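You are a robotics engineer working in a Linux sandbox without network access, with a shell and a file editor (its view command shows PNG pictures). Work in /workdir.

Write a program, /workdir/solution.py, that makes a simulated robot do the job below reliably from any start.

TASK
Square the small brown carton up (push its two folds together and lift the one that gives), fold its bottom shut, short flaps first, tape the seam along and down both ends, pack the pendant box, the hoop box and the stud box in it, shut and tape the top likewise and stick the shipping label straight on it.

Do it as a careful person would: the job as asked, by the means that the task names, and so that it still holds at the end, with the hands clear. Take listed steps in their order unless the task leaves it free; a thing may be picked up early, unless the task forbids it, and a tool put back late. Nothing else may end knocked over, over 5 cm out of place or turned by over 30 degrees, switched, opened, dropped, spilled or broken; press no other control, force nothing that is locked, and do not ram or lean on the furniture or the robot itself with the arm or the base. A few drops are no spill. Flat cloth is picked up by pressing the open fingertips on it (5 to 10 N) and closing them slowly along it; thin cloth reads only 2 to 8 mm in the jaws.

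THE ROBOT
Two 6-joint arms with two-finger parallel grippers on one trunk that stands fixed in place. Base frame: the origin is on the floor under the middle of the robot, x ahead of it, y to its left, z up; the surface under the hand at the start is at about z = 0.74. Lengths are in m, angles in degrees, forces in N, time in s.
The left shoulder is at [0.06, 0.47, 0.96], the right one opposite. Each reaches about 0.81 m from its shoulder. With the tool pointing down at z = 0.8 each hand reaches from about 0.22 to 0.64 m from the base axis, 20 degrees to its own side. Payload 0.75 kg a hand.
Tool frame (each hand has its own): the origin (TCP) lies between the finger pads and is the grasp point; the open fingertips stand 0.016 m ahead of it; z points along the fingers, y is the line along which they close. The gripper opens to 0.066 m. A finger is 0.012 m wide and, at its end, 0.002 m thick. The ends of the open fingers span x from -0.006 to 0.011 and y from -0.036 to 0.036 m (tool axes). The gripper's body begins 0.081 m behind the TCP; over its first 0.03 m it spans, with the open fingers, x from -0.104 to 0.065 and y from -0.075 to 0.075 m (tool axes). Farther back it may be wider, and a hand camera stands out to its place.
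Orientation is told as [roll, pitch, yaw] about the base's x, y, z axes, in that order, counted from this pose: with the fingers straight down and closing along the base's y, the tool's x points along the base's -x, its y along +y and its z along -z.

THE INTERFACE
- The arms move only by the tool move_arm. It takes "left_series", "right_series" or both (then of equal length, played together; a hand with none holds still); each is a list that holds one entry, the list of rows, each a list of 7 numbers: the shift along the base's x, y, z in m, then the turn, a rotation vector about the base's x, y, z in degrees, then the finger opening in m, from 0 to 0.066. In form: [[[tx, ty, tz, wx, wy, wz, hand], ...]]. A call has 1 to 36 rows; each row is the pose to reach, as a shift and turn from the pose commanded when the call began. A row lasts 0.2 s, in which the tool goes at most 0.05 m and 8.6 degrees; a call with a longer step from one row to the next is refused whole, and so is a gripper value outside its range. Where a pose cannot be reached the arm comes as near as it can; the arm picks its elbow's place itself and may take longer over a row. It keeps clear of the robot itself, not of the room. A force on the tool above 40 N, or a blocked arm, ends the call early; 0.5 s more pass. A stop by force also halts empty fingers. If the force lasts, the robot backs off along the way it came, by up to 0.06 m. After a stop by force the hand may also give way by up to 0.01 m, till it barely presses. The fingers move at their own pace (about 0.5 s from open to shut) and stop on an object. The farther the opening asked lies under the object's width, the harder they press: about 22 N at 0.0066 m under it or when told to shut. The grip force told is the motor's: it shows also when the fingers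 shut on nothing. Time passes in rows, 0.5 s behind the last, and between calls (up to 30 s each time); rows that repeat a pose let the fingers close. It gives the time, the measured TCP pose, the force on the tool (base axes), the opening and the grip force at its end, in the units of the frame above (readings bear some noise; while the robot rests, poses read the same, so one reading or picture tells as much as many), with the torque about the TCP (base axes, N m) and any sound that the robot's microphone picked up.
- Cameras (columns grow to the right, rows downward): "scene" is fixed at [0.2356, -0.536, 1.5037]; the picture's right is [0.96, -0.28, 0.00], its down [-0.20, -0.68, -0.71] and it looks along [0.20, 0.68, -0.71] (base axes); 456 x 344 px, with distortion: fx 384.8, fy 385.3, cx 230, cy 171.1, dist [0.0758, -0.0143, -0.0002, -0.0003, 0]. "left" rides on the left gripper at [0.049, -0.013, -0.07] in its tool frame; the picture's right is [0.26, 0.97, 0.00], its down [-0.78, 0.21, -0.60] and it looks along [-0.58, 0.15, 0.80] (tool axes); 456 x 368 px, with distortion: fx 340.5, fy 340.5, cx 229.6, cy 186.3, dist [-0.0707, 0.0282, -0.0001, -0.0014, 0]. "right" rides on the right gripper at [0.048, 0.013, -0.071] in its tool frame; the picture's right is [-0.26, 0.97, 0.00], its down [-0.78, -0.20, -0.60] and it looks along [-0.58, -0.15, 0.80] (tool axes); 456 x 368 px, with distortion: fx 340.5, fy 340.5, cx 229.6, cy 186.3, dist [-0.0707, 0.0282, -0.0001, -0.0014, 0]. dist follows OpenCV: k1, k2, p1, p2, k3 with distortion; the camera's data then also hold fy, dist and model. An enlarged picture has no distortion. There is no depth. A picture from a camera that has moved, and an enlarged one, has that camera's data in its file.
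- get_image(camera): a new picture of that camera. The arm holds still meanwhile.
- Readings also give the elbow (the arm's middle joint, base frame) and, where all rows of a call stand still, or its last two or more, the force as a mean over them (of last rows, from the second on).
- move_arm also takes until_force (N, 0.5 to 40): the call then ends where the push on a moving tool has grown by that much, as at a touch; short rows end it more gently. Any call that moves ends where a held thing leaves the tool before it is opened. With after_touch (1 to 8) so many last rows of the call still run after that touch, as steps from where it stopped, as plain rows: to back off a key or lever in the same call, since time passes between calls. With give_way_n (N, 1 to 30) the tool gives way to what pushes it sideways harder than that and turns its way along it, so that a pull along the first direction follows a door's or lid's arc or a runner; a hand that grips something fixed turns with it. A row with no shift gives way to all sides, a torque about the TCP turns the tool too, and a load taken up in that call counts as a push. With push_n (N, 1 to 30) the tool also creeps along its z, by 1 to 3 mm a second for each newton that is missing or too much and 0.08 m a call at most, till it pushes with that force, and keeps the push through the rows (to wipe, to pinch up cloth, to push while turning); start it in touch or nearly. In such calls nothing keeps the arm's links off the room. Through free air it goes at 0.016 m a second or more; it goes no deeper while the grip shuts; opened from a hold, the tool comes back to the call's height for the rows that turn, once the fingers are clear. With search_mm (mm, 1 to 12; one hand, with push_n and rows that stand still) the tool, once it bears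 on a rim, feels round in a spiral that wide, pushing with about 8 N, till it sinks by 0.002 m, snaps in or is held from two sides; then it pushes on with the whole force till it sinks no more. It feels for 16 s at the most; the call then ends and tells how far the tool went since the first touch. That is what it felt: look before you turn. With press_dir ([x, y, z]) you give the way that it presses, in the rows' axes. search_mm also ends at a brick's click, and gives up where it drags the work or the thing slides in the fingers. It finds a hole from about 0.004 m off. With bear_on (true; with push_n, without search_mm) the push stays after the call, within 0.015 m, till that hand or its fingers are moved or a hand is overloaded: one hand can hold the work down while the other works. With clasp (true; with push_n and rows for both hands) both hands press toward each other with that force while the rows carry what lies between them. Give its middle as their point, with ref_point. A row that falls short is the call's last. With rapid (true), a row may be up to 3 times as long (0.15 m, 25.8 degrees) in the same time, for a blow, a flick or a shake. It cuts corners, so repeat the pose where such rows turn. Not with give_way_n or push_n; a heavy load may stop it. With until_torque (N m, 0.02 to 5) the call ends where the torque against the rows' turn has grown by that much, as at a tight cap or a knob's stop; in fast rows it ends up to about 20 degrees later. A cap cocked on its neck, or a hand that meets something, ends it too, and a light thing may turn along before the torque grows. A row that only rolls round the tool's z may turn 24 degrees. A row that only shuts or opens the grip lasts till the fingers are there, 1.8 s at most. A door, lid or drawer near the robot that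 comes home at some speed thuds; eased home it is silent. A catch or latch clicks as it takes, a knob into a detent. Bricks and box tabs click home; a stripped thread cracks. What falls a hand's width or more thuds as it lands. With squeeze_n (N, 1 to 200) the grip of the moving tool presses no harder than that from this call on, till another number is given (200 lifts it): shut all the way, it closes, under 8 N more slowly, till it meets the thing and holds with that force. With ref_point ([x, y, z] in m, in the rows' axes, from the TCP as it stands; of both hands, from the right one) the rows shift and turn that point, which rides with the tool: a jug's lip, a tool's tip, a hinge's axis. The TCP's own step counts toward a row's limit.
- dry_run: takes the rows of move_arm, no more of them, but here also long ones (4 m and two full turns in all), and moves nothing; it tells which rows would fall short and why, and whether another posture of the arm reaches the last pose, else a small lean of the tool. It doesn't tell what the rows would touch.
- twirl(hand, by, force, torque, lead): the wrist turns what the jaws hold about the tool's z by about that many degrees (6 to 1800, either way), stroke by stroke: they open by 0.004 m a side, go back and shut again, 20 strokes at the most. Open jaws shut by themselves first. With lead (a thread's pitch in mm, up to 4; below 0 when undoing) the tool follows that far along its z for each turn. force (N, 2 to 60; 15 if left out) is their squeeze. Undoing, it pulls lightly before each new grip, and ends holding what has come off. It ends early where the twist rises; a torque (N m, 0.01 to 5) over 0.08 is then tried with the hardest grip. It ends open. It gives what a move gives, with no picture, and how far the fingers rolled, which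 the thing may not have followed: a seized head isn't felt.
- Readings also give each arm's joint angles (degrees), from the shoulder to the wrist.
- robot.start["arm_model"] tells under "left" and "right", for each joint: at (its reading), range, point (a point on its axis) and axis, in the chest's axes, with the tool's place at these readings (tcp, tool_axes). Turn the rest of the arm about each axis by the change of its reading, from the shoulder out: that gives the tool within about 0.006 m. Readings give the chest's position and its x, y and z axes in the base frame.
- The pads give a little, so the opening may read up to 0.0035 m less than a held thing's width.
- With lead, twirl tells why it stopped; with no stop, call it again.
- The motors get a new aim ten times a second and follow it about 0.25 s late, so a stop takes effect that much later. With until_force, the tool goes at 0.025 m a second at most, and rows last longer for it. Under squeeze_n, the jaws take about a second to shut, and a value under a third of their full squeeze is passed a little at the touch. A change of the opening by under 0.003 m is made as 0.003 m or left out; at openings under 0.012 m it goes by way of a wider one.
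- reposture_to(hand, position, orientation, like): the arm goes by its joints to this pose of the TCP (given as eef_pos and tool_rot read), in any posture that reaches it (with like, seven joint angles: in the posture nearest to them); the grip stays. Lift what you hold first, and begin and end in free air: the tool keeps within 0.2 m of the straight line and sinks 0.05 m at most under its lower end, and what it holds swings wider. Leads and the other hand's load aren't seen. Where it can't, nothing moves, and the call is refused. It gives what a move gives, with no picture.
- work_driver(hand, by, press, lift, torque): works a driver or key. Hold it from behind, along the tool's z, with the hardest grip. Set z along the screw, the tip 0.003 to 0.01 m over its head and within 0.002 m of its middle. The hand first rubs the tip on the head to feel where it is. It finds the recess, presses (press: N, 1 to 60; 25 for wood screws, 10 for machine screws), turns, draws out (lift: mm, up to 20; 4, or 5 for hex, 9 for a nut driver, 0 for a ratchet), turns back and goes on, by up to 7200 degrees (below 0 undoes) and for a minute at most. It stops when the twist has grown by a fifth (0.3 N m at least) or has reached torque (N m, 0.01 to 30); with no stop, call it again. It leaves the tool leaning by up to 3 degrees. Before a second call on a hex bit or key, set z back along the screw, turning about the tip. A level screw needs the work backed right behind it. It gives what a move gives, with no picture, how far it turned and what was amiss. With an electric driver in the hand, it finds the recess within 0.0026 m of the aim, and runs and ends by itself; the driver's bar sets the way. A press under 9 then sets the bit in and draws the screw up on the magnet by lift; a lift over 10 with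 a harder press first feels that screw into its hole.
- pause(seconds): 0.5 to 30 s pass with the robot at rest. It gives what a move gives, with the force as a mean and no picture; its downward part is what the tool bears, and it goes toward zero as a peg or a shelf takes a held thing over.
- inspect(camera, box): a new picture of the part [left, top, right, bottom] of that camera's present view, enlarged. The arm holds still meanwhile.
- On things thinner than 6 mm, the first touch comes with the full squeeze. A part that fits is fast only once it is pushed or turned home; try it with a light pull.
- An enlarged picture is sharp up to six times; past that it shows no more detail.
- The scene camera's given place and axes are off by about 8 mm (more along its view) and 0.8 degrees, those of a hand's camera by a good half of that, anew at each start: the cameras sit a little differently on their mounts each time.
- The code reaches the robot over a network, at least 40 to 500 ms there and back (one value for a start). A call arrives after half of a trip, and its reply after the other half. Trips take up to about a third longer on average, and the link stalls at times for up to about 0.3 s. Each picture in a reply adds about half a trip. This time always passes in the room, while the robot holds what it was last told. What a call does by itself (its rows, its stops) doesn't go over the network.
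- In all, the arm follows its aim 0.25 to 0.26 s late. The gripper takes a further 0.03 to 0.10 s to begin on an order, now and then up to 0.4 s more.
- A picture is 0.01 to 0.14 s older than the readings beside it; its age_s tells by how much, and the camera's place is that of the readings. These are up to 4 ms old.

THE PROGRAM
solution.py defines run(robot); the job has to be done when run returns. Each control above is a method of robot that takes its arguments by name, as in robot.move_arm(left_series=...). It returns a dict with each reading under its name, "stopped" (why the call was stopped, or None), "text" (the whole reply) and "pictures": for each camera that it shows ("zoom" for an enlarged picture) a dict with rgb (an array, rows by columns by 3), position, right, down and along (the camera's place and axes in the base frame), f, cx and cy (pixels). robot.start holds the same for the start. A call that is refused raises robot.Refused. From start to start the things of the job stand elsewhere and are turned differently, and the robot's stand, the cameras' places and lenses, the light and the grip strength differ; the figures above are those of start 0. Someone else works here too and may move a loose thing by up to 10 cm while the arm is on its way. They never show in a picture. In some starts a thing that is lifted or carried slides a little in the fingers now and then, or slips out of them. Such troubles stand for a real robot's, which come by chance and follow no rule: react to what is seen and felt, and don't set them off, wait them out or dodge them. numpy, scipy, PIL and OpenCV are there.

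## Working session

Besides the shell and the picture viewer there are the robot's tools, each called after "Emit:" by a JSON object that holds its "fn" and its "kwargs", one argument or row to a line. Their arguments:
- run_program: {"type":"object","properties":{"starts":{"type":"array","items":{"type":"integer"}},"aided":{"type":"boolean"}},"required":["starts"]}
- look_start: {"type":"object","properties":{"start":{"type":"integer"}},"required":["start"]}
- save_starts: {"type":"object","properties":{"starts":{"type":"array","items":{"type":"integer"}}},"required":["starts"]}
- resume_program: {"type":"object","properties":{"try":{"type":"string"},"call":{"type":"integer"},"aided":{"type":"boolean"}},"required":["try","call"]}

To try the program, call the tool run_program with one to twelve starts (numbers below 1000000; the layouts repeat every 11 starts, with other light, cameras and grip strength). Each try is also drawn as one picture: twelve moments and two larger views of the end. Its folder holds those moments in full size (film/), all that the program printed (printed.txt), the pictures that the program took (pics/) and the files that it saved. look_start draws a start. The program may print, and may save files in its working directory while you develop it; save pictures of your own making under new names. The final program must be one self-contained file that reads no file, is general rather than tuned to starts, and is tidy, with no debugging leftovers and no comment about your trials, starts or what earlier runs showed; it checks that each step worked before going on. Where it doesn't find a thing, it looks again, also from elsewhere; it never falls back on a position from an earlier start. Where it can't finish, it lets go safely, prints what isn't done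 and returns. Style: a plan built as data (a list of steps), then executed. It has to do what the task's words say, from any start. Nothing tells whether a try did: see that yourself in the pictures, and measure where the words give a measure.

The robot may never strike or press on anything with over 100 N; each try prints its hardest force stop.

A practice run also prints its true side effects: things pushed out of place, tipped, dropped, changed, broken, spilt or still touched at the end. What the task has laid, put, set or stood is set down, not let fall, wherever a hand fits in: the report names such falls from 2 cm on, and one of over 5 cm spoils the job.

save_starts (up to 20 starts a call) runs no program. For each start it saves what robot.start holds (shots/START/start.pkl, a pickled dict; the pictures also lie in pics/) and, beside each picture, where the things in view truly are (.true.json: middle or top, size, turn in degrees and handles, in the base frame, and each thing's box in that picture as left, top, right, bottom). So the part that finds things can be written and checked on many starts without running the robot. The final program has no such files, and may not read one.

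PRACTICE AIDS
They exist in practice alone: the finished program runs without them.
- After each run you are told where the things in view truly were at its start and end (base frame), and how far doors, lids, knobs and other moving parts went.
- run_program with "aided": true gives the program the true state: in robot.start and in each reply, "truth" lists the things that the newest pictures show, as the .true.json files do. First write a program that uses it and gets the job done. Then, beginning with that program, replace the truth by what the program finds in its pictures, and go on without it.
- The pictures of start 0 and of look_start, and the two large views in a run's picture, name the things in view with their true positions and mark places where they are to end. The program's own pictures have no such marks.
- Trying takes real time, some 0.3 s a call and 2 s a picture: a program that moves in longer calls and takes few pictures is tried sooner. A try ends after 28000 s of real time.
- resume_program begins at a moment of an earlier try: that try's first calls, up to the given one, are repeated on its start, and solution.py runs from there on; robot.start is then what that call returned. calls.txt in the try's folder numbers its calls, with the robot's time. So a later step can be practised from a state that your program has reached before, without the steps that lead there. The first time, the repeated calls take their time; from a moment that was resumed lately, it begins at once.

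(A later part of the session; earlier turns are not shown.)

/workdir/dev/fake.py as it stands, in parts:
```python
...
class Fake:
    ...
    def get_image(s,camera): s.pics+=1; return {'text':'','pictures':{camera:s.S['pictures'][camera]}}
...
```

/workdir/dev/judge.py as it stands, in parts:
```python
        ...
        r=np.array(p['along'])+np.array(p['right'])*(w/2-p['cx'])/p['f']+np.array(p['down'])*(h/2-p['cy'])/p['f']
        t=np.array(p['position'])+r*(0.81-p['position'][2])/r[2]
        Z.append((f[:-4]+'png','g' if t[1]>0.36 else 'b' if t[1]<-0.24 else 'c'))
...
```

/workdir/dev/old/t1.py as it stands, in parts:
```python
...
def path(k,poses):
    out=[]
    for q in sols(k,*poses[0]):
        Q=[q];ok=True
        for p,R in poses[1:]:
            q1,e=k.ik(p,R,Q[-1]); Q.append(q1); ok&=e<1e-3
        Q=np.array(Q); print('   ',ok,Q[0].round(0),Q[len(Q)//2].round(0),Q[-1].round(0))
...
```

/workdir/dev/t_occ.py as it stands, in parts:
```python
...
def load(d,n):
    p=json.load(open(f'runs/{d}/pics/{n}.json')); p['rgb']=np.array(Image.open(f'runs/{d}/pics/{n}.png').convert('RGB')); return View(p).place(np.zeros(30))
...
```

```bash
cd /workdir && for s in 1021 1022 1010; do echo "--- $s"; awk '/== 11 /,/== 18 /' runs/134_start$s/log.txt | cut -c1-210 | head -60; done
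```

```text
--- 1021
== 11 ('fold_far_flap',) done: call 343 t 475 rss 238
  f32 carton s q0.74 [0.409 0.114] [-101, 88, 89, 88, 53, 34] err [1, 0, 0, 0, 0, 0, 0, 0] 0s
  f33 carton s q0.74 [0.407 0.137] [-107, 89, 88, 86, 49, 34] err [1, 1, 0, 0, 1, 0, 1, 0] 0s
 odd place c [0.406 0.135 0.861] yaw -107 phi 89 bB:34 fB:48 lB:87 rB:86
== 12 ('place_for_taping',) done: call 363 t 498 rss 238
  f34 tape g s q0.69 [0.476 0.627] [11] err [2, 4, 1] 0s
   taken, grip 30 roller [-470   45 -125] err [-6 14  8] [5 0 1] th -22 axis u,z [-13  41]
== 13 ('take_gun',) done: call 381 t 522 rss 239
   sight grip [-0.084 -0.026  0.   ] tau 52 roller [134  10 -23] err [-2 -7 -2] [-3  0 -1] th 8 axis u,z [ 1 -2]
   only s roller [133   9 -23] err [-2  3 -3] [ 0  1 -2] th 7 axis u,z [ 3 -2]
   only r roller [133   9 -23] err [-5  0 -2] [ 0  1 -3] th 7 axis u,z [ 3 -2]
   sight grip [-0.082 -0.03   0.   ] tau 54 roller [133   9 -23] err [1 3 1] [ 0  1 -3] th 7 axis u,z [ 3 -2]
== 14 ('raise_gun',) done: call 394 t 543 rss 242
  f35 carton s q0.72 [0.407 0.137] [-107, 90, 89, 87, 48, 34] err [1, 2, 0, 1, 2, 1, 1, 0] 0s
 402 press_:129 r [0.449 0.127 0.99 ] lag [0 0 0] F [ -7 -17  -2] w 0.0000 | c [0.406 0.135 0.861] yaw -107 phi 89 bB:34 fB:48 lB:87 rB:86
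 403 settle(0) {r [0.449 0.127 0.99 ] lag [0 0 0] F [ -7 -17  -2] w 0.0000: array([0.45 , 0.127, 0.99 ])} | c [0.406 0.135 0.861] yaw -107 phi 89 bB:34 fB:48 lB:87 rB:86
 405 press_:133 r [0.428 0.136 0.976] lag [12 -1 55] F [ -4 -20  21] w 0.0000 | c [0.396 0.142 0.861] yaw -108 phi 89 bB:36 fB:83 ft:9 lB:89 rB:89
 407 let_to:158 r [0.368 0.155 1.033] lag [-2  1 -3] F [ -4 -15  -2] w 0.0000 | c [0.402 0.14  0.861] yaw -108 phi 89 bB:34 fB:51 lB:88 rB:86
  f36 carton sr q0.61 [0.404 0.14 ] [-106, 88, 87, 86, 53, 33] err [2, 0, 2, -1, 0, -1, 2, -2] 1s
 412 press_:129 r [0.442 0.131 0.991] lag [ 0 -2  1] F [ -6 -16  -1] w 0.0000 | c [0.402 0.14  0.861] yaw -108 phi 89 bB:34 fB:51 lB:88 rB:86
 416 settle(3) {r [0.442 0.132 0.985] lag [-3  2 -8] F [ 7 21 -1] w 0.0000: array([0.442, 0.132, 0.99 ])} | c [0.402 0.14  0.861] yaw -108 phi 89 bB:34 fB:51 lB:88 rB:86
 418 press_:133 r [0.412 0.143 0.93 ] lag [4 1 8] F [ -3 -16   4] w 0.0000 | c [0.399 0.142 0.861] yaw -107 phi 89 bB:34 fB:80 ft:3 lB:89 rB:89
 420 press_:135 r [0.41  0.141 0.914] lag [ 7  6 35] F [ 1 -2 16] w 0.0000 | c [0.396 0.14  0.861] yaw -107 phi 89 bB:34 fB:90 lB:90 rB:90
  f37 carton s q0.74 [0.396 0.141] [-106, 90, 90, 90, 89, 91] err [0, 1, 0, 1, 0, 0, -1, 56] 0s
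  fold 2: 90 true 90
  fold 3: 90 true 34
== 15 ('hold_top',) done: call 423 t 575 rss 242
RETRY 464 ('start_tape',) Failed('the tape does not stick to the wall') i:205 i:199
  c [0.395 0.142 0.861] yaw -107 phi 90 bB:34 fB:90 ft:4 lB:90 rB:90
  fold 2: 50 true 50
  fold 3: 30 true 31
  f38 carton s q0.75 [0.371 0.135] [-108, 90, 88, 86, 51, 31] err [1, 1, 0, 0, 1, 0, 1, 0] 0s
  f39 carton s q0.75 [0.371 0.135] [-108, 90, 88, 86, 51, 31] err [1, 1, 0, 0, 1, 0, 1, 0] 0s
  f40 carton s q0.73 [0.402 0.119] [-100, 90, 88, 87, 49, 31] err [1, 0, 0, 0, 1, 0, 1, 0] 0s
== 12 ('place_for_taping',) done: call 500 t 694 rss 242
  f41 tape g s q0.71 [0.502 0.627] [4] err [2, 4, 0] 0s
  f42 tape g s q0.60 [0.501 0.627] [5] err [1, 4, 0] 0s
   taken, grip 31 roller [-491  129 -124] err [-2  8  5] [3 1 0] th -16 axis u,z [-10  42]
== 13 ('take_gun',) done: call 518 t 716 rss 242
   sight grip [-0.083 -0.025 -0.002] tau 46 roller [143   2  -9] err [  0 -25   1] [-7 -1 -3] th 9 axis u,z [ 1 -2]
   only s roller [139   5  -9] err [ 0  2 -2] [ 0  0 -1] th 9 axis u,z [ 1 -2]
   only r roller [139   5  -9] err [-3  0 -3] [ 0  0 -1] th 9 axis u,z [ 1 -2]
   sight grip [-0.084 -0.029 -0.003] tau 53 roller [139   5  -9] err [ 1  0 -1] [ 0  0 -1] th 9 axis u,z [ 1 -2]
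== 14 ('raise_gun',) done: call 531 t 737 rss 242
  f43 carton s q0.70 [0.402 0.119] [-100, 91, 87, 88, 48, 30] err [1, 1, 0, 1, 1, 2, 0, -1] 0s
 538 press_:129 r [0.445 0.117 0.99 ] lag [1 0 0] F [ -6 -18  -1] w 0.0000 | c [0.401 0.118 0.861] yaw -101 phi 90 bB:31 fB:48 lB:87 rB:87
 539 settle(0) {r [0.445 0.117 0.99 ] lag [1 0 0] F [ -6 -18  -1] w 0.0000: array([0.445, 0.117, 0.99 ])} | c [0.401 0.118 0.861] yaw -101 phi 90 bB:31 fB:48 lB:87 rB:87
 541 press_:133 r [0.412 0.124 0.938] lag [ 3  1 16] F [ -5 -15   8] w 0.0000 | c [0.403 0.118 0.861] yaw -100 phi 90 bB:73 fB:73 lB:89 rB:89
 543 press_:135 r [0.407 0.122 0.917] lag [ 5  7 47] F [-1 -3 20] w 0.0000 | c [0.401 0.117 0.861] yaw -100 phi 90 bB:90 fB:89 ft:3 lB:90 rB:90
  f44 carton s q0.69 [0.402 0.119] [-100, 90, 90, 90, 90, 90] err [1, 1, 0, 1, 0, 0, 1, 0] 0s
  fold 2: 88 true 89
  fold 3: 88 true 90
== 15 ('hold_top',) done: call 546 t 758 rss 242
   # 549 heard: rip
   # 551 heard: rip
   # 555 heard: rip
== 16 ('start_tape',) done: call 557 t 774 rss 242
   # 559 heard: rip, rip
   # 560 heard: rip, rip
   # 561 heard: rip, rip
--- 1022
== 11 ('fold_far_flap',) done: call 331 t 566 rss 167
  f31 carton s q0.71 [0.399 0.131] [-102, 88, 89, 88, 52, 34] err [0, 0, 0, 0, 0, -1, -1, 0] 0s
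  f32 carton s q0.76 [0.406 0.134] [-108, 90, 88, 86, 48, 34] err [0, 0, 0, 0, 1, 0, 0, 0] 0s
 odd place c [0.407 0.134 0.861] yaw -108 phi 89 bB:33 fB:48 lB:87 rB:86
== 12 ('place_for_taping',) done: call 351 t 596 rss 163
  f33 tape g s q0.69 [0.382 0.522] [11] err [0, 0, 1] 0s
   taken, grip 33 roller [-384  -13 -119] err [-3  4  7] [2 2 0] th -33 axis u,z [-22  43]
== 13 ('take_gun',) done: call 371 t 629 rss 162
   sight grip [-0.09  -0.026 -0.002] tau 47 roller [137   3 -16] err [  5 -18  -2] [-6 -2  2] th 9 axis u,z [ 0 -1]
   only s roller [138   4 -15] err [-1  0 -4] [0 0 1] th 9 axis u,z [ 0 -1]
   only r roller [138   4 -15] err [ 0 -1 -1] [-1  0  1] th 9 axis u,z [ 0 -1]
   sight grip [-0.091 -0.025 -0.004] tau 53 roller [138   4 -15] err [-1 -1 -4] [0 0 1] th 9 axis u,z [ 0 -1]
== 14 ('raise_gun',) done: call 387 t 663 rss 164
  f34 carton s q0.72 [0.407 0.133] [-108, 89, 87, 86, 47, 35] err [0, 0, 0, 0, 0, -1, -1, 2] 0s
 396 press_:129 r [0.449 0.122 0.988] lag [ 0 -1 -2] F [ -5 -10   0] w 0.0000 | c [0.407 0.134 0.861] yaw -108 phi 89 bB:33 fB:48 lB:87 rB:86
 400 settle(3) {r [0.449 0.124 0.985] lag [-3  1 -7] F [ 7 20 -2] w 0.0000: array([0.449, 0.123, 0.99 ])} | c [0.407 0.134 0.861] yaw -108 phi 89 bB:33 fB:48 lB:87 rB:86
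 402 press_:133 r [0.418 0.134 0.931] lag [3 1 9] F [ -4 -14   4] w 0.0000 | c [0.403 0.135 0.861] yaw -108 phi 90 bB:34 fB:77 ft:3 lB:89 rB:89
 404 press_:135 r [0.416 0.131 0.913] lag [ 7  7 44] F [ 1 -1 19] w 0.0000 | c [0.399 0.133 0.861] yaw -107 phi 90 bB:34 fB:90 ft:3 lB:90 rB:90
  f35 carton s q0.75 [0.398 0.133] [-107, 90, 90, 90, 90, 92] err [0, 1, 0, 0, 0, 0, 0, 58] 0s
  fold 2: 90 true 90
  fold 3: 90 true 34
== 15 ('hold_top',) done: call 407 t 692 rss 163
RETRY 448 ('start_tape',) Failed('the tape does not stick to the wall') i:205 i:199
  c [0.396 0.135 0.861] yaw -107 phi 90 bB:34 fB:90 ft:4 lB:90 rB:90
  fold 2: 50 true 50
  fold 3: 28 true 27
  f36 carton s q0.70 [0.386 0.121] [-108, 90, 87, 86, 50, 28] err [0, 0, 0, 0, 1, 0, 0, 0] 0s
  f37 carton s q0.73 [0.386 0.121] [-109, 90, 88, 86, 49, 28] err [0, 0, 0, 0, 1, -1, -1, 1] 0s
  f38 carton s q0.74 [0.4   0.118] [-101, 91, 87, 87, 48, 28] err [0, 0, 0, 1, 0, 0, -1, 1] 0s
== 12 ('place_for_taping',) done: call 486 t 834 rss 163
  f39 tape g s q0.70 [0.4   0.533] [17] err [0, 0, 1] 0s
   taken, grip 32 roller [-411   54 -118] err [-3  5  6] [2 1 0] th -29 axis u,z [-17  43]
== 13 ('take_gun',) done: call 501 t 860 rss 163
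   sight grip [-0.091 -0.026 -0.002] tau 49 roller [140   3 -23] err [ 0 -9 -3] [-3  0  1] th 9 axis u,z [ 1 -1]
   only s roller [138   2 -24] err [-1  2 -3] [ 0  0 -1] th 8 axis u,z [ 2 -1]
   only r roller [138   2 -24] err [-1  0  0] [-1  0 -1] th 8 axis u,z [ 2 -1]
   sight grip [-0.09  -0.026 -0.003] tau 52 roller [138   2 -24] err [-1  0 -4] [ 0  0 -1] th 8 axis u,z [ 2 -1]
== 14 ('raise_gun',) done: call 517 t 890 rss 163
  f40 carton s q0.71 [0.401 0.118] [-101, 91, 88, 87, 47, 28] err [0, 0, 0, 1, 1, 0, -2, 1] 0s
 525 press_:129 r [0.443 0.115 0.99 ] lag [0 0 0] F [ -6 -14  -1] w 0.0000 | c [0.4   0.118 0.861] yaw -100 phi 90 bB:27 fB:49 lB:87 rB:87
 526 settle(0) {r [0.443 0.115 0.99 ] lag [0 0 0] F [ -6 -14  -1] w 0.0000: array([0.443, 0.116, 0.99 ])} | c [0.4   0.118 0.861] yaw -100 phi 90 bB:27 fB:49 lB:87 rB:87
 528 press_:133 r [0.409 0.124 0.938] lag [ 1  2 16] F [ -4 -11   8] w 0.0000 | c [0.404 0.119 0.861] yaw -101 phi 90 bB:73 fB:72 lB:89 rB:89
 530 press_:135 r [0.406 0.121 0.916] lag [ 5  8 45] F [-1 -2 20] w 0.0000 | c [0.402 0.118 0.861] yaw -101 phi 90 bB:90 fB:89 lB:90 rB:90
  f41 carton s q0.77 [0.401 0.12 ] [-100, 91, 90, 90, 89, 90] err [-1, 2, 0, 1, 0, 0, 0, -1] 0s
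  fold 2: 88 true 89
  fold 3: 88 true 90
== 15 ('hold_top',) done: call 533 t 914 rss 167
   # 536 heard: rip
   # 538 heard: rip
   # 539 heard: rip
   # 542 heard: rip
== 16 ('start_tape',) done: call 544 t 933 rss 167
   # 546 heard: rip, rip
   # 547 heard: rip, rip
   # 548 heard: rip, rip
 550 press_:129 r [0.4   0.09  0.936] lag [-2 -2 -5] F [0 2 2] w 0.0000 | c [0.402 0.118 0.861] yaw -101 phi 90 bB:90 fB:90 lB:90 rB:90
 554 settle(3) {r [0.403 0.092 0.945] lag [-1  0 -3] F [ 1  1 -5] w 0.0000: array([0.402, 0.092, 0.94 ])} | c [0.402 0.118 0.861] yaw -101 phi 90 bB:90 fB:90 lB:90 rB:90
 556 press_:133 r [0.402 0.093 0.921] lag [-1  1  0] F [1 1 3] w 0.0000 | c [0.402 0.118 0.861] yaw -101 phi 90 bB:90 fB:90 lB:90 rB:90
 558 press_:135 r [0.4   0.094 0.916] lag [ 6  8 43] F [ 1  2 20] w 0.0000 | c [0.402 0.118 0.861] yaw -101 phi 90 bB:90 fB:90 lB:90 rB:90
  f42 carton sr q0.76 [0.401 0.119] [-100, 90, 90, 90, 90, 90] err [-1, 1, 0, 0, 0, 0, 0, 0] 1s
--- 1010
== 11 ('fold_far_flap',) done: call 350 t 609 rss 224
  f34 carton s q0.60 [0.396 0.119] [-101, 88, 89, 92, 52, 34] err [3, 0, 0, 1, 0, 4, -1, 1] 0s
  f35 carton s q0.60 [0.406 0.135] [-108, 89, 89, 92, 49, 34] err [2, 0, 0, -1, 2, 6, 0, 1] 0s
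 odd place c [0.404 0.134 0.861] yaw -108 phi 89 bB:32 fB:48 lB:87 rB:86
== 12 ('place_for_taping',) done: call 370 t 639 rss 224
  f36 tape g s q0.77 [0.475 0.621] [10] err [2, 0, 0] 0s
   taken, grip 32 roller [-463   47 -129] err [-5 12 11] [5 0 1] th -22 axis u,z [-12  41]
== 13 ('take_gun',) done: call 386 t 666 rss 221
   sight grip [-0.085 -0.025 -0.002] tau 49 roller [134  28 -31] err [  2 -38   2] [-9 -2 -2] th 6 axis u,z [ 3 -6]
   only s roller [136  29 -30] err [-4  0  4] [ 0 -1  0] th 7 axis u,z [ 1 -6]
   only r roller [136  29 -30] err [-4 -2 -1] [0 0 0] th 7 axis u,z [ 1 -6]
   sight grip [-0.088 -0.023  0.005] tau 58 roller [136  29 -30] err [-3  0  0] [ 0 -1 -1] th 7 axis u,z [ 1 -6]
== 14 ('raise_gun',) done: call 399 t 692 rss 223
  f37 carton s q0.62 [0.405 0.135] [-107, 89, 90, 92, 49, 33] err [2, 0, 1, 0, 2, 6, 1, 0] 0s
 407 press_:129 r [0.446 0.125 0.989] lag [-1  0 -1] F [ -7 -17  -2] w 0.0000 | c [0.403 0.134 0.861] yaw -108 phi 89 bB:32 fB:48 lB:87 rB:86
 411 settle(3) {r [0.448 0.125 0.992] lag [-2  2 -3] F [-1  1 -4] w 0.0000: array([0.448, 0.125, 0.99 ])} | c [0.403 0.134 0.861] yaw -108 phi 89 bB:32 fB:48 lB:87 rB:86
 413 press_:133 r [0.421 0.139 0.976] lag [ 7  4 55] F [ -5 -16  22] w 0.0000 | c [0.391 0.144 0.861] yaw -108 phi 90 bB:37 fB:83 ft:12 lB:89 rB:89
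 415 let_to:158 r [0.362 0.159 1.037] lag [-2  2  1] F [ -5 -18  -4] w 0.0000 | c [0.399 0.142 0.861] yaw -107 phi 89 bB:33 fB:50 lB:87 rB:86
  f38 carton sr q0.62 [0.399 0.143] [-107, 91, 88, 92, 51, 33] err [0, 1, 0, 1, 0, 5, 1, 0] 1s
 420 press_:129 r [0.436 0.135 0.991] lag [0 0 1] F [ -7 -18  -1] w 0.0000 | c [0.399 0.142 0.861] yaw -107 phi 89 bB:33 fB:50 lB:87 rB:86
 421 settle(0) {r [0.436 0.135 0.991] lag [0 0 1] F [ -7 -18  -1] w 0.0000: array([0.437, 0.135, 0.99 ])} | c [0.399 0.142 0.861] yaw -107 phi 89 bB:33 fB:50 lB:87 rB:86
 423 press_:133 r [0.404 0.146 0.928] lag [1 1 7] F [ -5 -15   4] w 0.0000 | c [0.396 0.142 0.861] yaw -108 phi 90 bB:33 fB:81 ft:3 lB:89 rB:89
 425 press_:135 r [0.402 0.144 0.916] lag [ 4  7 36] F [ 2  2 15] w 0.0000 | c [0.392 0.141 0.861] yaw -108 phi 90 bB:33 fB:90 ft:3 lB:90 rB:90
  f39 carton s q0.55 [0.393 0.141] [-107, 91, 90, 90, 88, 92] err [1, 0, 0, 1, 0, 0, -2, 60] 0s
  fold 2: 82 true 90
  fold 3: 32 true 33
  f40 carton sr q0.65 [0.368 0.15 ] [-104, 91, 89, 88, 50, 33] err [1, 1, 0, 1, 2, 1, 0, 0] 1s
 432 press_:129 r [0.414 0.145 0.996] lag [-4  4  5] F [ -6 -18  -1] w 0.0000 | c [0.367 0.149 0.861] yaw -104 phi 90 bB:33 fB:50 lB:87 rB:87
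 436 settle(3) {r [0.416 0.141 0.989] lag [ 0 -2 -2] F [1 2 3] w 0.0000: array([0.417, 0.141, 0.99 ])} | c [0.371 0.146 0.861] yaw -103 phi 90 bB:33 fB:50 lB:87 rB:87
 438 press_:133 r [0.389 0.148 0.977] lag [12 -3 56] F [ -4 -18  23] w 0.0000 | c [0.361 0.152 0.861] yaw -103 phi 90 bB:36 fB:76 ft:9 lB:89 rB:89
 440 let_to:158 r [0.332 0.16  1.028] lag [ 1 -2 -9] F [ 0 -1 -6] w 0.0000 | c [0.366 0.15  0.861] yaw -103 phi 90 bB:33 fB:50 lB:87 rB:87
  f41 carton sr q0.67 [0.367 0.151] [-102, 91, 87, 88, 51, 33] err [1, 1, 0, 1, 1, 1, 2, 0] 1s
 445 press_:129 r [0.409 0.147 0.99 ] lag [-2  2  0] F [-3 -9  0] w 0.0000 | c [0.366 0.15  0.861] yaw -103 phi 90 bB:33 fB:50 lB:87 rB:87
 449 settle(3) {r [0.41  0.147 0.987] lag [-1  0 -3] F [0 4 3] w 0.0000: array([0.411, 0.145, 0.99 ])} | c [0.366 0.15  0.861] yaw -103 phi 90 bB:33 fB:50 lB:87 rB:87
 451 press_:133 r [0.37  0.156 0.941] lag [ 0  2 20] F [ -5 -14   8] w 0.0000 | c [0.371 0.15  0.861] yaw -103 phi 90 bB:71 bt:3 fB:71 lB:88 rB:88
 453 press_:135 r [0.368 0.153 0.918] lag [ 3  7 38] F [ 1  7 16] w 0.0000 | c [0.369 0.15  0.861] yaw -103 phi 90 bB:90 fB:89 lB:90 rB:90
  f42 carton s q0.56 [0.372 0.15 ] [-102, 91, 90, 90, 90, 93] err [3, 0, 1, 1, 0, 0, 1, 2] 0s
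  fold 2: 85 true 89
  fold 3: 88 true 90
== 15 ('hold_top',) done: call 456 t 770 rss 227
   # 460 heard: rip
   # 461 heard: rip
   # 465 heard: rip
== 16 ('start_tape',) done: call 467 t 789 rss 227
   # 469 heard: rip
   # 470 heard: rip, rip
   # 471 heard: rip, rip
 473 press_:129 r [0.37  0.12  0.939] lag [-2  0 -1] F [0 2 3] w 0.0000 | c [0.37  0.15  0.861] yaw -103 phi 90 bB:90 fB:90 lB:90 rB:90
 477 settle(3) {r [0.373 0.12  0.944] lag [ 0 -1 -1] F [ -2 -10  -2] w 0.0000: array([0.372, 0.12 , 0.94 ])} | c [0.37  0.15  0.861] yaw -103 phi 90 bB:90 fB:90 lB:90 rB:90
 479 press_:133 r [0.371 0.121 0.923] lag [-1  0  1] F [0 2 3] w 0.0000 | c [0.37  0.15  0.861] yaw -103 phi 90 bB:90 fB:90 lB:90 rB:90
 481 press_:135 r [0.37  0.122 0.918] lag [ 5  9 46] F [ 2 10 19] w 0.0000 | c [0.369 0.15  0.861] yaw -103 phi 90 bB:90 fB:90 lB:90 rB:90
  f43 carton sr q0.54 [0.371 0.151] [-103, 90, 90, 90, 90, 90] err [2, 1, 0, 1, 0, 0, 0, 0] 1s
== 17 ('run_tape',) done: call 485 t 816 rss 198
   # 486 heard: rip
   # 488 heard: rip
   # 489 heard: rip
   # 490 heard: rip
   # 492 heard: snap
== 18 ('end_tape',) done: call 497 t 844 rss 198
```

```bash
cd /workdir && cat dev/showfind.py | head -30; sed -n 1,104p src/c_fit.py; sed -n 55,100p src/b_sight.py
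```

```text
import sys,glob,pickle; import numpy as np
for f in sorted(glob.glob('/workdir/src/[a-y]_*.py')): exec(compile(open(f).read(),f,'exec'))
np.set_printoptions(precision=3,suppress=True,linewidth=190)
def loadfind(f):
    d=pickle.load(open(f,'rb')); th=object.__new__(globals()[d['cls']]); th.__dict__.update(d['before']); V=[]
    for x in d['views']: v=object.__new__(View); v.__dict__.update(x); V.append(v)
    return th,V,d
if __name__=='__main__':
    rows=[]
    for a in sys.argv[1:]:
        r,n=a.split(':'); th,V,d=loadfind(f'runs/{r}/find_{int(n):03d}.pkl'); out=[]
        for v in V:
            im=v.rgb.copy(); im[v.arms]=im[v.arms]//2+np.array([0,0,60],np.uint8)
            for vals,c in ((d['found'],(255,0,0)),(np.nan_to_num(d['true']),(0,255,255))):
                S=th.shape(vals)
                for p in v.project(Edges(S,v.eye,0.005).points(corners_of(S))): cv2.circle(im,tuple(p.round().clip(-999,9999).astype(int)),1,c,-1)
            out.append(cv2.resize(im,(456,360)))
        rows+=out
    while len(rows)%4: rows.append(rows[0]*0)
    cv2.imwrite('pics/m.png',np.vstack([np.hstack(rows[i:i+4]) for i in range(0,len(rows),4)])[...,::-1])


# ---------------------------------------------------------------- fitting shapes to pictures
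# A solid is a convex prism: its lower and its upper ring of corners. A shape gives solids for a vector of values.

def prism(outline, low, high):
    return np.array([np.c_[outline, np.full(len(outline), z)] for z in (low, high)])


def slab(x, y, z):
    return prism([(x[0], y[0]), (x[1], y[0]), (x[1], y[1]), (x[0], y[1])], *z)


def drum(centre, radius, z):
    return prism([centre + radius * toward(a)[:2] for a in range(0, 360, 15)], *z)


def placed(solids, origin, axes):
    return [origin + solid @ axes.T for solid in solids]


def corners_of(solids):
    return np.vstack([solid.reshape(-1, 3) for solid in solids])


def faces(solid):
    """The outward normals of the sides and the two ends, and their offsets."""
    low, high = solid
    cap = np.cross(low[1] - low[0], low[2] - low[1])
    normals = unit(np.vstack([np.cross(np.roll(low, -1, 0) - low, high - low), cap, cap]))
    points = np.vstack([low, low[0], high[0]])
    normals *= np.sign(((points - solid.mean((0, 1))) * normals).sum(1))[:, None]
    return normals, (points * normals).sum(1)


def hidden(solids, eye, points):
    covered = np.zeros(len(points), bool)
    for solid in solids:
        normals, offsets = faces(solid)
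        rate = (points - eye) @ normals.T + 1e-12
        meet = (offsets - 0.0002 - normals @ eye) / rate
        covered |= np.where(rate < 0, meet, 0).max(1) < np.where(rate > 0, meet, 1).min(1).clip(max=1)
    return covered


class Edges:
    """Points along the edges of solids that can be seen from a place."""

    def __init__(self, solids, eye, spacing, only=None):
        pairs, first = [], 0
        for number, solid in enumerate(solids):
            ring = np.arange(solid.shape[1])
            normals, offsets = faces(solid)
            facing = (normals @ eye > offsets)[:-2]
            upright = ring if len(ring) == 4 else ring[facing != np.roll(facing, 1)]
            rims = np.c_[ring, np.roll(ring, -1)]
            if only is None or number in only:
                pairs += list(first + np.vstack([rims, rims + len(ring), np.c_[upright, upright + len(ring)]]))
            first += 2 * len(ring)
        corners = corners_of(solids)
        counts = [int(norm(corners[a] - corners[b]) / spacing + 0.75) for a, b in pairs]
        self.ends = np.repeat(pairs, counts, 0).T
        self.share = np.concatenate([(np.arange(n) + 0.5) / max(n, 1) for n in counts])[:, None]
        self.keep(~hidden(solids, eye, self.points(corners)))

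    def keep(self, chosen):
        self.ends, self.share = self.ends[:, chosen], self.share[chosen]

    def points(self, corners):
        return corners[self.ends[0]] * (1 - self.share) + corners[self.ends[1]] * self.share

    def across(self, view, corners):
        """The directions across the edges in a picture."""
        pixels = view.project(corners)
        return unit((pixels[self.ends[1]] - pixels[self.ends[0]] + 1e-9) @ [[0, 1], [-1, 0]])


def contrast(slopes, across):
    """How much of an edge there is across a direction."""
    x, y = across[..., :1], across[..., 1:]
    return norm(slopes[..., 0, :] * x + slopes[..., 1, :] * y) - norm(slopes[..., 1, :] * x - slopes[..., 0, :] * y)


def trace(view, solids, reach, masked, only=None, spacing=0.007):
    """Seeks the picture's edges beside those of the solids. Gives the edge points, their pixels, the directions
    across, how far off (in m) the picture's edges lie, and how plain they are."""
    corners, edges = corners_of(solids), Edges(solids, view.eye, spacing, only)
    pixels = view.project(edges.points(corners))
    edges.keep(view.shows(pixels) & ~(masked & view.at(view.arms, pixels)))
    points, across = edges.points(corners), edges.across(view, corners)
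    pixels, size = view.project(points), view.pixel_size(points)
    if not len(points):
        return edges, pixels, across, size, size
    steps = np.linspace(-1, 1, 21)
    offsets = np.maximum(reach / size, 1.5)[:, None] * steps
    probes = (pixels[:, None] + offsets[..., None] * across[:, None]).astype(np.float32)
    slopes = np.stack([cv2.remap(view.slopes[:, :, k], probes, None, cv2.INTER_LINEAR) for k in (0, 1)], 2)
    strength = contrast(slopes, across[:, None]) * ~(masked & view.at(view.arms, probes))
    peak = (strength >= np.roll(strength, 1, 1)) & (strength > np.roll(strength, -1, 1)) & (abs(steps) < 1)
    plain = np.tanh(strength.clip(0)) * peak
    best = np.arange(len(points)), (plain * (1 - 0.6 * steps ** 2)).argmax(1)
    return edges, pixels, across, offsets[best] * size, plain[best]


    def tones(self):
        """Lightness, redness and yellowness, as logarithms so that the light's strength drops out."""
        r, g, b = np.log(cv2.GaussianBlur(self.rgb.astype(np.float32), (0, 0), 0.9) + 10).transpose(2, 0, 1)
        return np.dstack([(r + g + b) / 3, r - g, g - b])

    def slopes(self):
        """The change of the tones along columns and rows, in units of a plain edge."""
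        slopes = np.stack([cv2.Sobel(self.tones * np.float32([1, 2, 1.3]), cv2.CV_32F, 1 - k, k) / 8 for k in (0, 1)], 2)
        return slopes / max(0.018, 2.5 * np.median(np.sqrt((slopes ** 2).sum((2, 3)))))

    def hues(self):
        """The tones set so that the wood has its known hue, which frees them of the camera's colour cast."""
        tones = self.tones[::3, ::3].reshape(-1, 3)
        wooden = (abs(tones[:, 1] - WOOD[1]) < 0.2) & (abs(tones[:, 2] - WOOD[2]) < 0.26) & (tones[:, 0] > 3.9)
        hues = self.tones - np.float32(np.median(tones[wooden], 0) - WOOD if wooden.sum() > 200 else (4.7, 0, 0))
        hues[..., 1:] /= np.maximum(norm(hues[..., 1:]) / 0.5, 1)[..., None]
        return hues

    def arms(self):
        """Where the picture is grey and not bright over some width, as the robot is."""
        dull = (norm(self.hues[..., 1:]) < 0.24) & (self.hues[..., 0] < 0.1)
        return cv2.dilate(cv2.morphologyEx(dull.astype(np.uint8), cv2.MORPH_OPEN, np.ones((7, 7))), np.ones((7, 7))) > 0

    def unprinted(self):
        """The same view with fine dark print wiped off."""
        view = copy.copy(self)
        view.rgb = cv2.morphologyEx(self.rgb, cv2.MORPH_CLOSE, cv2.getStructuringElement(cv2.MORPH_ELLIPSE, (9, 9)))
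        for name in ('tones', 'slopes', 'hues'):
            view.__dict__.pop(name, None)
        return view

    def cover(self, middles, radii):
        """Counts balls as part of the arms."""
        for middle, radius in zip(middles, radii):
            if (middle - self.eye) @ self.axes[:, 2] > radius:
                centre, size = self.project(middle).astype(int).tolist(), int(radius / self.pixel_size(middle))
                self.arms = cv2.circle(self.arms.astype(np.uint8), centre, size, 1, -1) > 0

    def at(self, image, pixels):
        column, row = np.clip(np.rint(pixels), 0, np.subtract(self.size, 1)).astype(int).T
        return image[row.T, column.T]
```

```bash
cd /workdir && python3 dev/showfind.py 134_start1021:37 134_start1022:35 134_start1010:39 134_start1021:44 134_start1022:42 2>&1 | tail -3
```

```text
(no output)
```

View /workdir/pics/m.png

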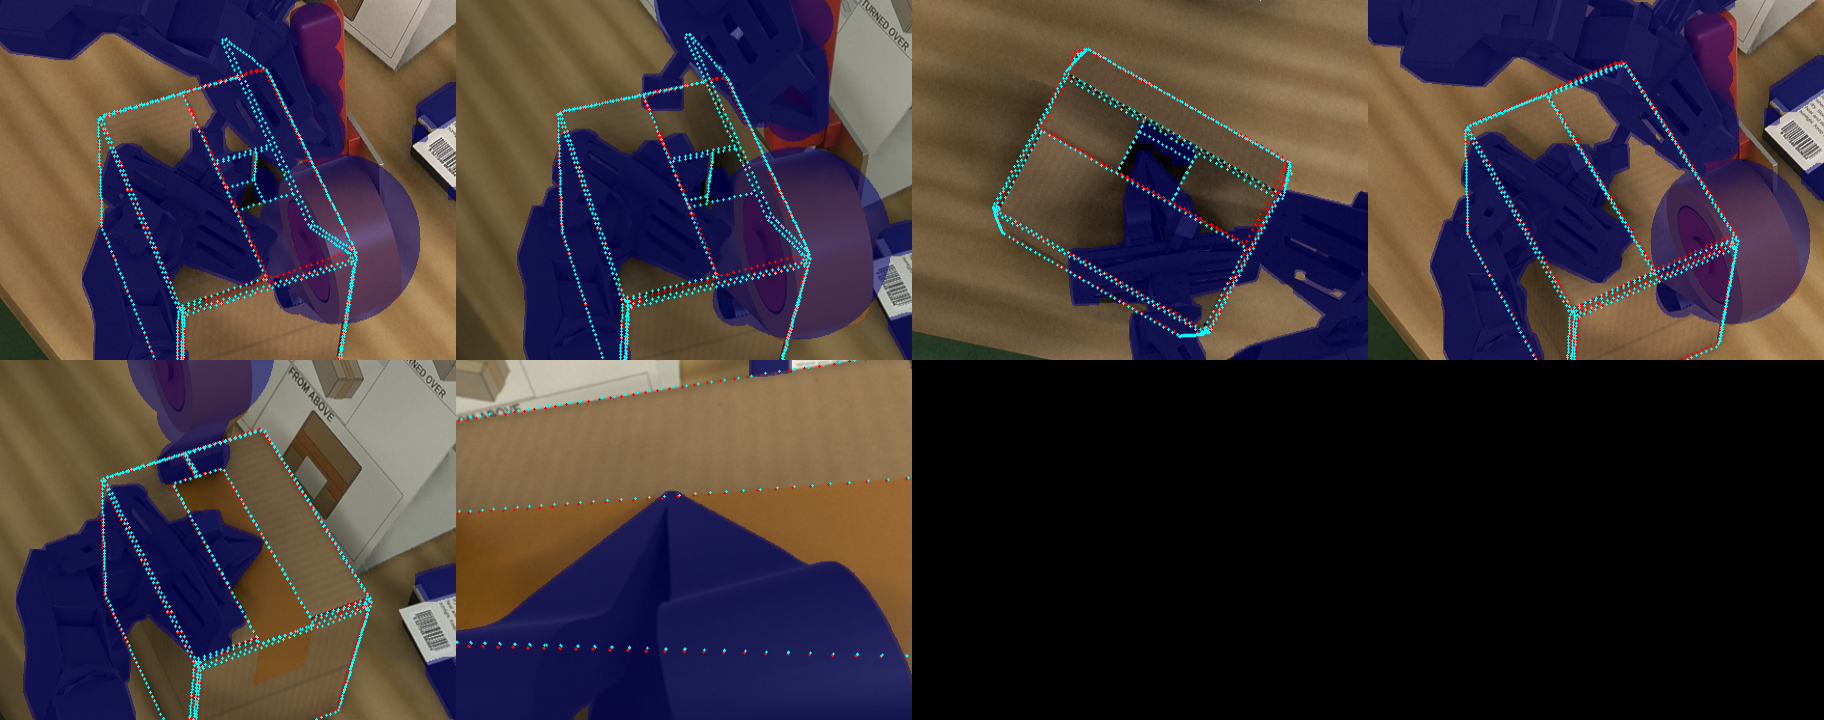

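```bash
cd /workdir && cat > solution.py <<'EOF'
def run(robot):
    robot.get_image(camera='right')
EOF
grep -n "" runs/134_start1021/calls.txt | sed -n 418,424p; grep -n "" runs/134_start1010/calls.txt | sed -n 423,428p
```

```text
418:418 571.0 s move_arm
419:419 571.0 s get_image
420:420 573.1 s move_arm
421:421 573.1 s get_image
422:422 573.2 s inspect
423:423 575.0 s pause
424:424 577.8 s move_arm
423:423 728.8 s move_arm
424:424 729.1 s get_image
425:425 731.4 s move_arm
426:426 731.7 s get_image
427:427 732.2 s inspect
428:428 736.2 s move_arm
```

Emit:
{"fn": "resume_program", "kwargs": {
  "try": "134_start1021",
  "call": 422
}}

```text
start 1021: the program ran to its end; ended at 573 s after 1 calls; force stops 0; side effects: tape gun is still touched; order carton front bottom is still touched; picture: runs/135_start1021/film.png
truly, at the start (base frame, m): pendant box middle [0.392, 0.043, 0.757], turned -158.0 degrees; small brown carton inside top [0.349, 0.346, 0.819], turned -92.0 degrees; hoop box middle [0.362, -0.093, 0.757], turned 152.0 degrees; stud box middle [0.539, -0.011, 0.757], turned 48.0 degrees; shipping label middle [0.658, 0.084, 0.815], turned -90.0 degrees; small brown carton right bottom flap middle [0.304, 0.172, 0.744], turned to -0.0 degrees (shut 90.0, open 0.0); small brown carton back bottom flap middle [0.301, 0.197, 0.751], turned to 0.0 degrees (shut 90.0, open 0.0); small brown carton right wall middle [0.384, 0.169, 0.744], turned to 2.0 degrees (shut 90.0, open 0.0); small brown carton back wall middle [0.385, 0.195, 0.751], turned to 178.0 degrees (shut 90.0, open 0.0); small brown carton left wall middle [0.389, 0.37, 0.748], turned to 2.0 degrees (shut 90.0, open 0.0); small brown carton left top flap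 middle [0.469, 0.368, 0.748], turned to 0.0 degrees (shut 90.0, open 0.0); small brown carton left bottom flap middle [0.31, 0.372, 0.748], turned to 0.0 degrees (shut 90.0, open 0.0); small brown carton front top flap middle [0.473, 0.342, 0.742], turned to -0.0 degrees (shut 90.0, open 0.0); small brown carton front bottom flap middle [0.305, 0.347, 0.742], turned to -0.0 degrees (shut 90.0, open 0.0); small brown carton back top flap middle [0.469, 0.193, 0.751], turned to 0.0 degrees (shut 90.0, open 0.0); black fan pendant middle [0.555, -0.215, 0.77], turned -90.0 degrees
truly, at the end (base frame, m): small brown carton middle [0.333, 0.16, 0.861], turned -107.0 degrees; stud box middle [0.325, -0.384, 0.757], turned 89.0 degrees; shipping label middle [0.658, 0.084, 0.815], turned -90.0 degrees; small brown carton back bottom flap middle [0.459, 0.12, 0.939], turned to 34.5 degrees (shut 90.0, open 0.0); small brown carton front bottom flap middle [0.369, 0.149, 0.907], turned to 90.3 degrees (shut 90.0, open 0.0); small brown carton left bottom flap middle [0.424, 0.198, 0.903], turned to 90.0 degrees (shut 90.0, open 0.0); small brown carton right bottom flap middle [0.388, 0.076, 0.903], turned to 90.0 degrees (shut 90.0, open 0.0); red tape gun middle [0.367, -0.025, 1.118], turned -97.0 degrees; small brown carton back wall middle [0.48, 0.114, 0.861], turned to 90.9 degrees (shut 90.0, open 0.0); small brown carton left wall middle [0.436, 0.235, 0.861], turned to 89.1 degrees (shut 90.0, open 0.0); small brown carton right wall middle [0.377, 0.039, 0.861], turned to 89.1 degrees (shut 90.0, open 0.0); small brown carton back top flap middle [0.479, 0.114, 0.778], turned to 0.2 degrees (shut 90.0, open 0.0); small brown carton front top flap middle [0.335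, 0.159, 0.778], turned to 3.5 degrees (shut 90.0, open 0.0); small brown carton left top flap middle [0.436, 0.234, 0.781], turned to 0.0 degrees (shut 90.0, open 0.0); small brown carton right top flap middle [0.377, 0.039, 0.781], turned to -0.0 degrees (shut 90.0, open 0.0); label feeder middle [0.696, 0.083, 0.777], turned -90.0 degrees
truly, parts that move: small brown carton right bottom flap turns from 90 (shut) to 0 (open) degrees: -0 at the start, -0 to 95.2 on the way, 90 at the end; small brown carton back bottom flap turns from 90 (shut) to 0 (open) degrees: 0 at the start, 0 to 70.1 on the way, 34.5 at the end; small brown carton right wall turns from 90 (shut) to 0 (open) degrees: 2 at the start, 2 to 135 on the way, 89.1 at the end; small brown carton back wall turns from 90 (shut) to 0 (open) degrees: 178 at the start, 45 to 178 on the way, 90.9 at the end; small brown carton left wall turns from 90 (shut) to 0 (open) degrees: 2 at the start, 2 to 135 on the way, 89.1 at the end; small brown carton left top flap turns from 90 (shut) to 0 (open) degrees: 0 at the start, 0 to 0 on the way, 0 at the end; small brown carton left bottom flap turns from 90 (shut) to 0 (open) degrees: 0 at the start, 0 to 95.2 on the way, 90 at the end; small brown carton front top flap turns from 90 (shut) to 0 (open) degrees: -0 at the start, -0.6 to 8.6 on the way, 3.5 at the end
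```

Emit:
{"fn": "resume_program", "kwargs": {
  "try": "134_start1010",
  "call": 426
}}

```text
start 1010: the program ran to its end; ended at 732 s after 1 calls; force stops 0; side effects: tape gun is still touched; order carton front bottom is still touched; picture: runs/136_start1010/film.png
truly, at the start (base frame, m): pendant box middle [0.392, 0.043, 0.757], turned -158.0 degrees; small brown carton inside top [0.349, 0.346, 0.819], turned -92.0 degrees; hoop box middle [0.363, -0.093, 0.757], turned 152.0 degrees; stud box middle [0.539, -0.011, 0.757], turned 48.0 degrees; shipping label middle [0.658, 0.084, 0.815], turned -90.0 degrees; small brown carton left wall middle [0.389, 0.37, 0.748], turned to 2.0 degrees (shut 90.0, open 0.0); small brown carton left bottom flap middle [0.309, 0.372, 0.748], turned to 0.0 degrees (shut 90.0, open 0.0); small brown carton left top flap middle [0.469, 0.368, 0.748], turned to 0.0 degrees (shut 90.0, open 0.0); small brown carton front bottom flap middle [0.305, 0.347, 0.742], turned to -0.0 degrees (shut 90.0, open 0.0); small brown carton front top flap middle [0.472, 0.342, 0.742], turned to -0.0 degrees (shut 90.0, open 0.0); red tape gun middle [0.454, 0.604, 0.769], turned 10.0 degrees; small brown carton right wall middle [0.384, 0.17, 0.744], turned to 2.0 degrees (shut 90.0, open 0.0); small brown carton back wall middle [0.385, 0.195, 0.751], turned to 178.0 degrees (shut 90.0, open 0.0); small brown carton back bottom flap middle [0.301, 0.197, 0.751], turned to 0.0 degrees (shut 90.0, open 0.0); small brown carton right top flap middle [0.464, 0.168, 0.744], turned to -0.0 degrees (shut 90.0, open 0.0); small brown carton back top flap middle [0.468, 0.193, 0.751], turned to 0.0 degrees (shut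 90.0, open 0.0)
truly, at the end (base frame, m): small brown carton middle [0.331, 0.163, 0.861], turned -108.0 degrees; pendant box middle [0.32, -0.495, 0.757], turned -90.0 degrees; small brown carton inside top [0.404, 0.14, 0.901], turned -108.0 degrees; stud box middle [0.321, -0.384, 0.757], turned 89.0 degrees; shipping label middle [0.658, 0.084, 0.815], turned -90.0 degrees; small brown carton front bottom flap middle [0.367, 0.151, 0.907], turned to 90.3 degrees (shut 90.0, open 0.0); small brown carton back bottom flap middle [0.457, 0.123, 0.939], turned to 32.6 degrees (shut 90.0, open 0.0); small brown carton left bottom flap middle [0.423, 0.2, 0.903], turned to 90.0 degrees (shut 90.0, open 0.0); small brown carton right bottom flap middle [0.384, 0.079, 0.903], turned to 90.0 degrees (shut 90.0, open 0.0); red tape gun middle [0.364, -0.035, 1.116], turned -99.0 degrees; small brown carton back wall middle [0.477, 0.116, 0.861], turned to 90.0 degrees (shut 90.0, open 0.0); small brown carton left wall middle [0.435, 0.237, 0.861], turned to 90.0 degrees (shut 90.0, open 0.0); small brown carton back top flap middle [0.477, 0.116, 0.778], turned to 0.4 degrees (shut 90.0, open 0.0); small brown carton front top flap middle [0.332, 0.163, 0.778], turned to 2.8 degrees (shut 90.0, open 0.0); small brown carton left top flap middle [0.435, 0.237, 0.781], turned to 0.0 degrees (shut 90.0, open 0.0); label feeder middle [0.696, 0.084, 0.777], turned -90.0 degrees
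truly, parts that move: small brown carton left wall turns from 90 (shut) to 0 (open) degrees: 2 at the start, 2 to 135 on the way, 90 at the end; small brown carton left bottom flap turns from 90 (shut) to 0 (open) degrees: 0 at the start, 0 to 95.2 on the way, 90 at the end; small brown carton left top flap turns from 90 (shut) to 0 (open) degrees: 0 at the start, 0 to 0 on the way, 0 at the end; small brown carton front bottom flap turns from 90 (shut) to 0 (open) degrees: -0 at the start, -0 to 90.3 on the way, 90.3 at the end; small brown carton front top flap turns from 90 (shut) to 0 (open) degrees: -0 at the start, -2 to 11.8 on the way, 2.8 at the end; small brown carton right wall turns from 90 (shut) to 0 (open) degrees: 2 at the start, 2 to 135 on the way, 90 at the end; small brown carton back wall turns from 90 (shut) to 0 (open) degrees: 178 at the start, 45 to 178 on the way, 90 at the end; small brown carton back bottom flap turns from 90 (shut) to 0 (open) degrees: 0 at the start, 0 to 66.7 on the way, 32.6 at the end
```

```bash
cd /workdir && cat > dev/t_gap.py <<'EOF'
import sys,glob,pickle,json,os; import numpy as np
sys.argv=sys.argv[:1]; exec(open('/workdir/dev/showfind.py').read().split("if __name__")[0])
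ims=[]
for r in sorted(glob.glob('runs/13[12]_*')+glob.glob('runs/13[56]_*')):
    for f in sorted(glob.glob(r+'/pics/*_right.json')):
        j=json.load(open(f)); p=np.array(j['position']); a=np.array(j['along'])
        if 0.3<p[0]<0.42 and 0.03<p[1]<0.17 and -0.93<a[2]<-0.78 and (0.98<p[2]<1.02 or 0.90<p[2]<0.945):
            im=cv2.imread(f[:-4]+'png'); im=cv2.resize(im,None,fx=.4,fy=.4,interpolation=cv2.INTER_AREA)[:95]; cv2.putText(im,r[5:8]+' '+r[-4:]+' '+os.path.basename(f)[:3],(2,88),0,.4,(0,255,255)); ims.append(im)
print(len(ims))
while len(ims)%9: ims.append(ims[0]*0)
cv2.imwrite('pics/m.png',np.vstack([np.hstack(ims[i:i+9]) for i in range(0,len(ims),9)]))
EOF
python3 dev/t_gap.py
```

```text
45
```

View /workdir/pics/m.png

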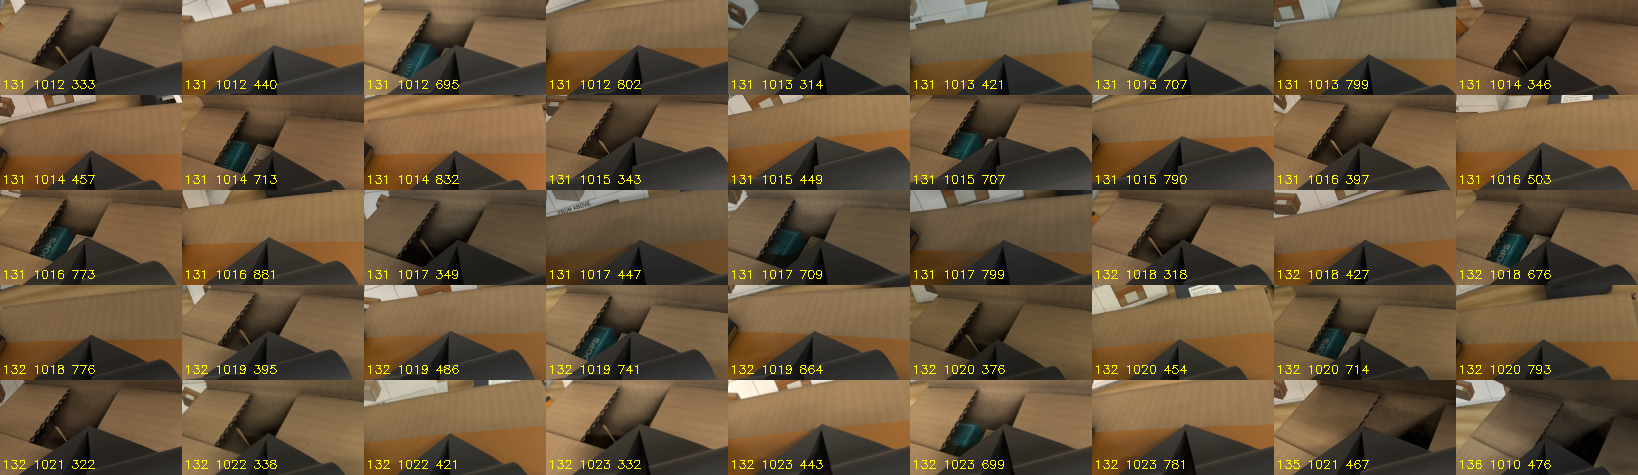

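```bash
cd /workdir && cat >> dev/t_gap.py <<'EOF'
out=[]
for r in sorted(glob.glob('runs/13[12]_*')+glob.glob('runs/13[56]_*')):
    for f in sorted(glob.glob(r+'/pics/*_right.json')):
        j=json.load(open(f)); p=np.array(j['position']); a=np.array(j['along'])
        if 0.3<p[0]<0.42 and 0.03<p[1]<0.17 and -0.93<a[2]<-0.78 and (0.98<p[2]<1.02 or 0.90<p[2]<0.945):
            im=cv2.imread(f[:-4]+'png').astype(np.float32); L=np.log(cv2.GaussianBlur(im,(0,0),0.9)+10).mean(2)
            b=np.median(L[75:105,110:400],0)[::12]; out.append((round(float(np.ptp(b)),2),r[-4:],os.path.basename(f)[:3]))
print(sorted(out))
EOF
python3 dev/t_gap.py
```

```text
45
[(0.04, '1018', '776'), (0.04, '1020', '793'), (0.05, '1016', '881'), (0.06, '1018', '427'), (0.06, '1019', '486'), (0.07, '1013', '799'), (0.07, '1023', '443'), (0.07, '1023', '781'), (0.08, '1012', '440'), (0.08, '1014', '832'), (0.08, '1015', '449'), (0.08, '1016', '503'), (0.08, '1019', '864'), (0.08, '1022', '421'), (0.09, '1015', '790'), (0.09, '1020', '454'), (0.1, '1017', '799'), (0.11, '1013', '421'), (0.11, '1017', '447'), (0.12, '1012', '802'), (0.12, '1014', '457'), (0.63, '1010', '476'), (1.0, '1021', '467'), (1.07, '1013', '314'), (1.09, '1014', '346'), (1.11, '1022', '338'), (1.12, '1020', '376'), (1.15, '1018', '318'), (1.15, '1023', '332'), (1.26, '1017', '349'), (1.29, '1013', '707'), (1.32, '1015', '343'), (1.33, '1019', '395'), (1.36, '1016', '397'), (1.37, '1016', '773'), (1.37, '1017', '709'), (1.37, '1020', '714'), (1.39, '1014', '713'), (1.42, '1012', '333'), (1.44, '1018', '676'), (1.47, '1023', '699'), (1.54, '1021', '322'), (1.6, '1012', '695'), (1.71, '1019', '741'), (1.87, '1015', '707')]
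```

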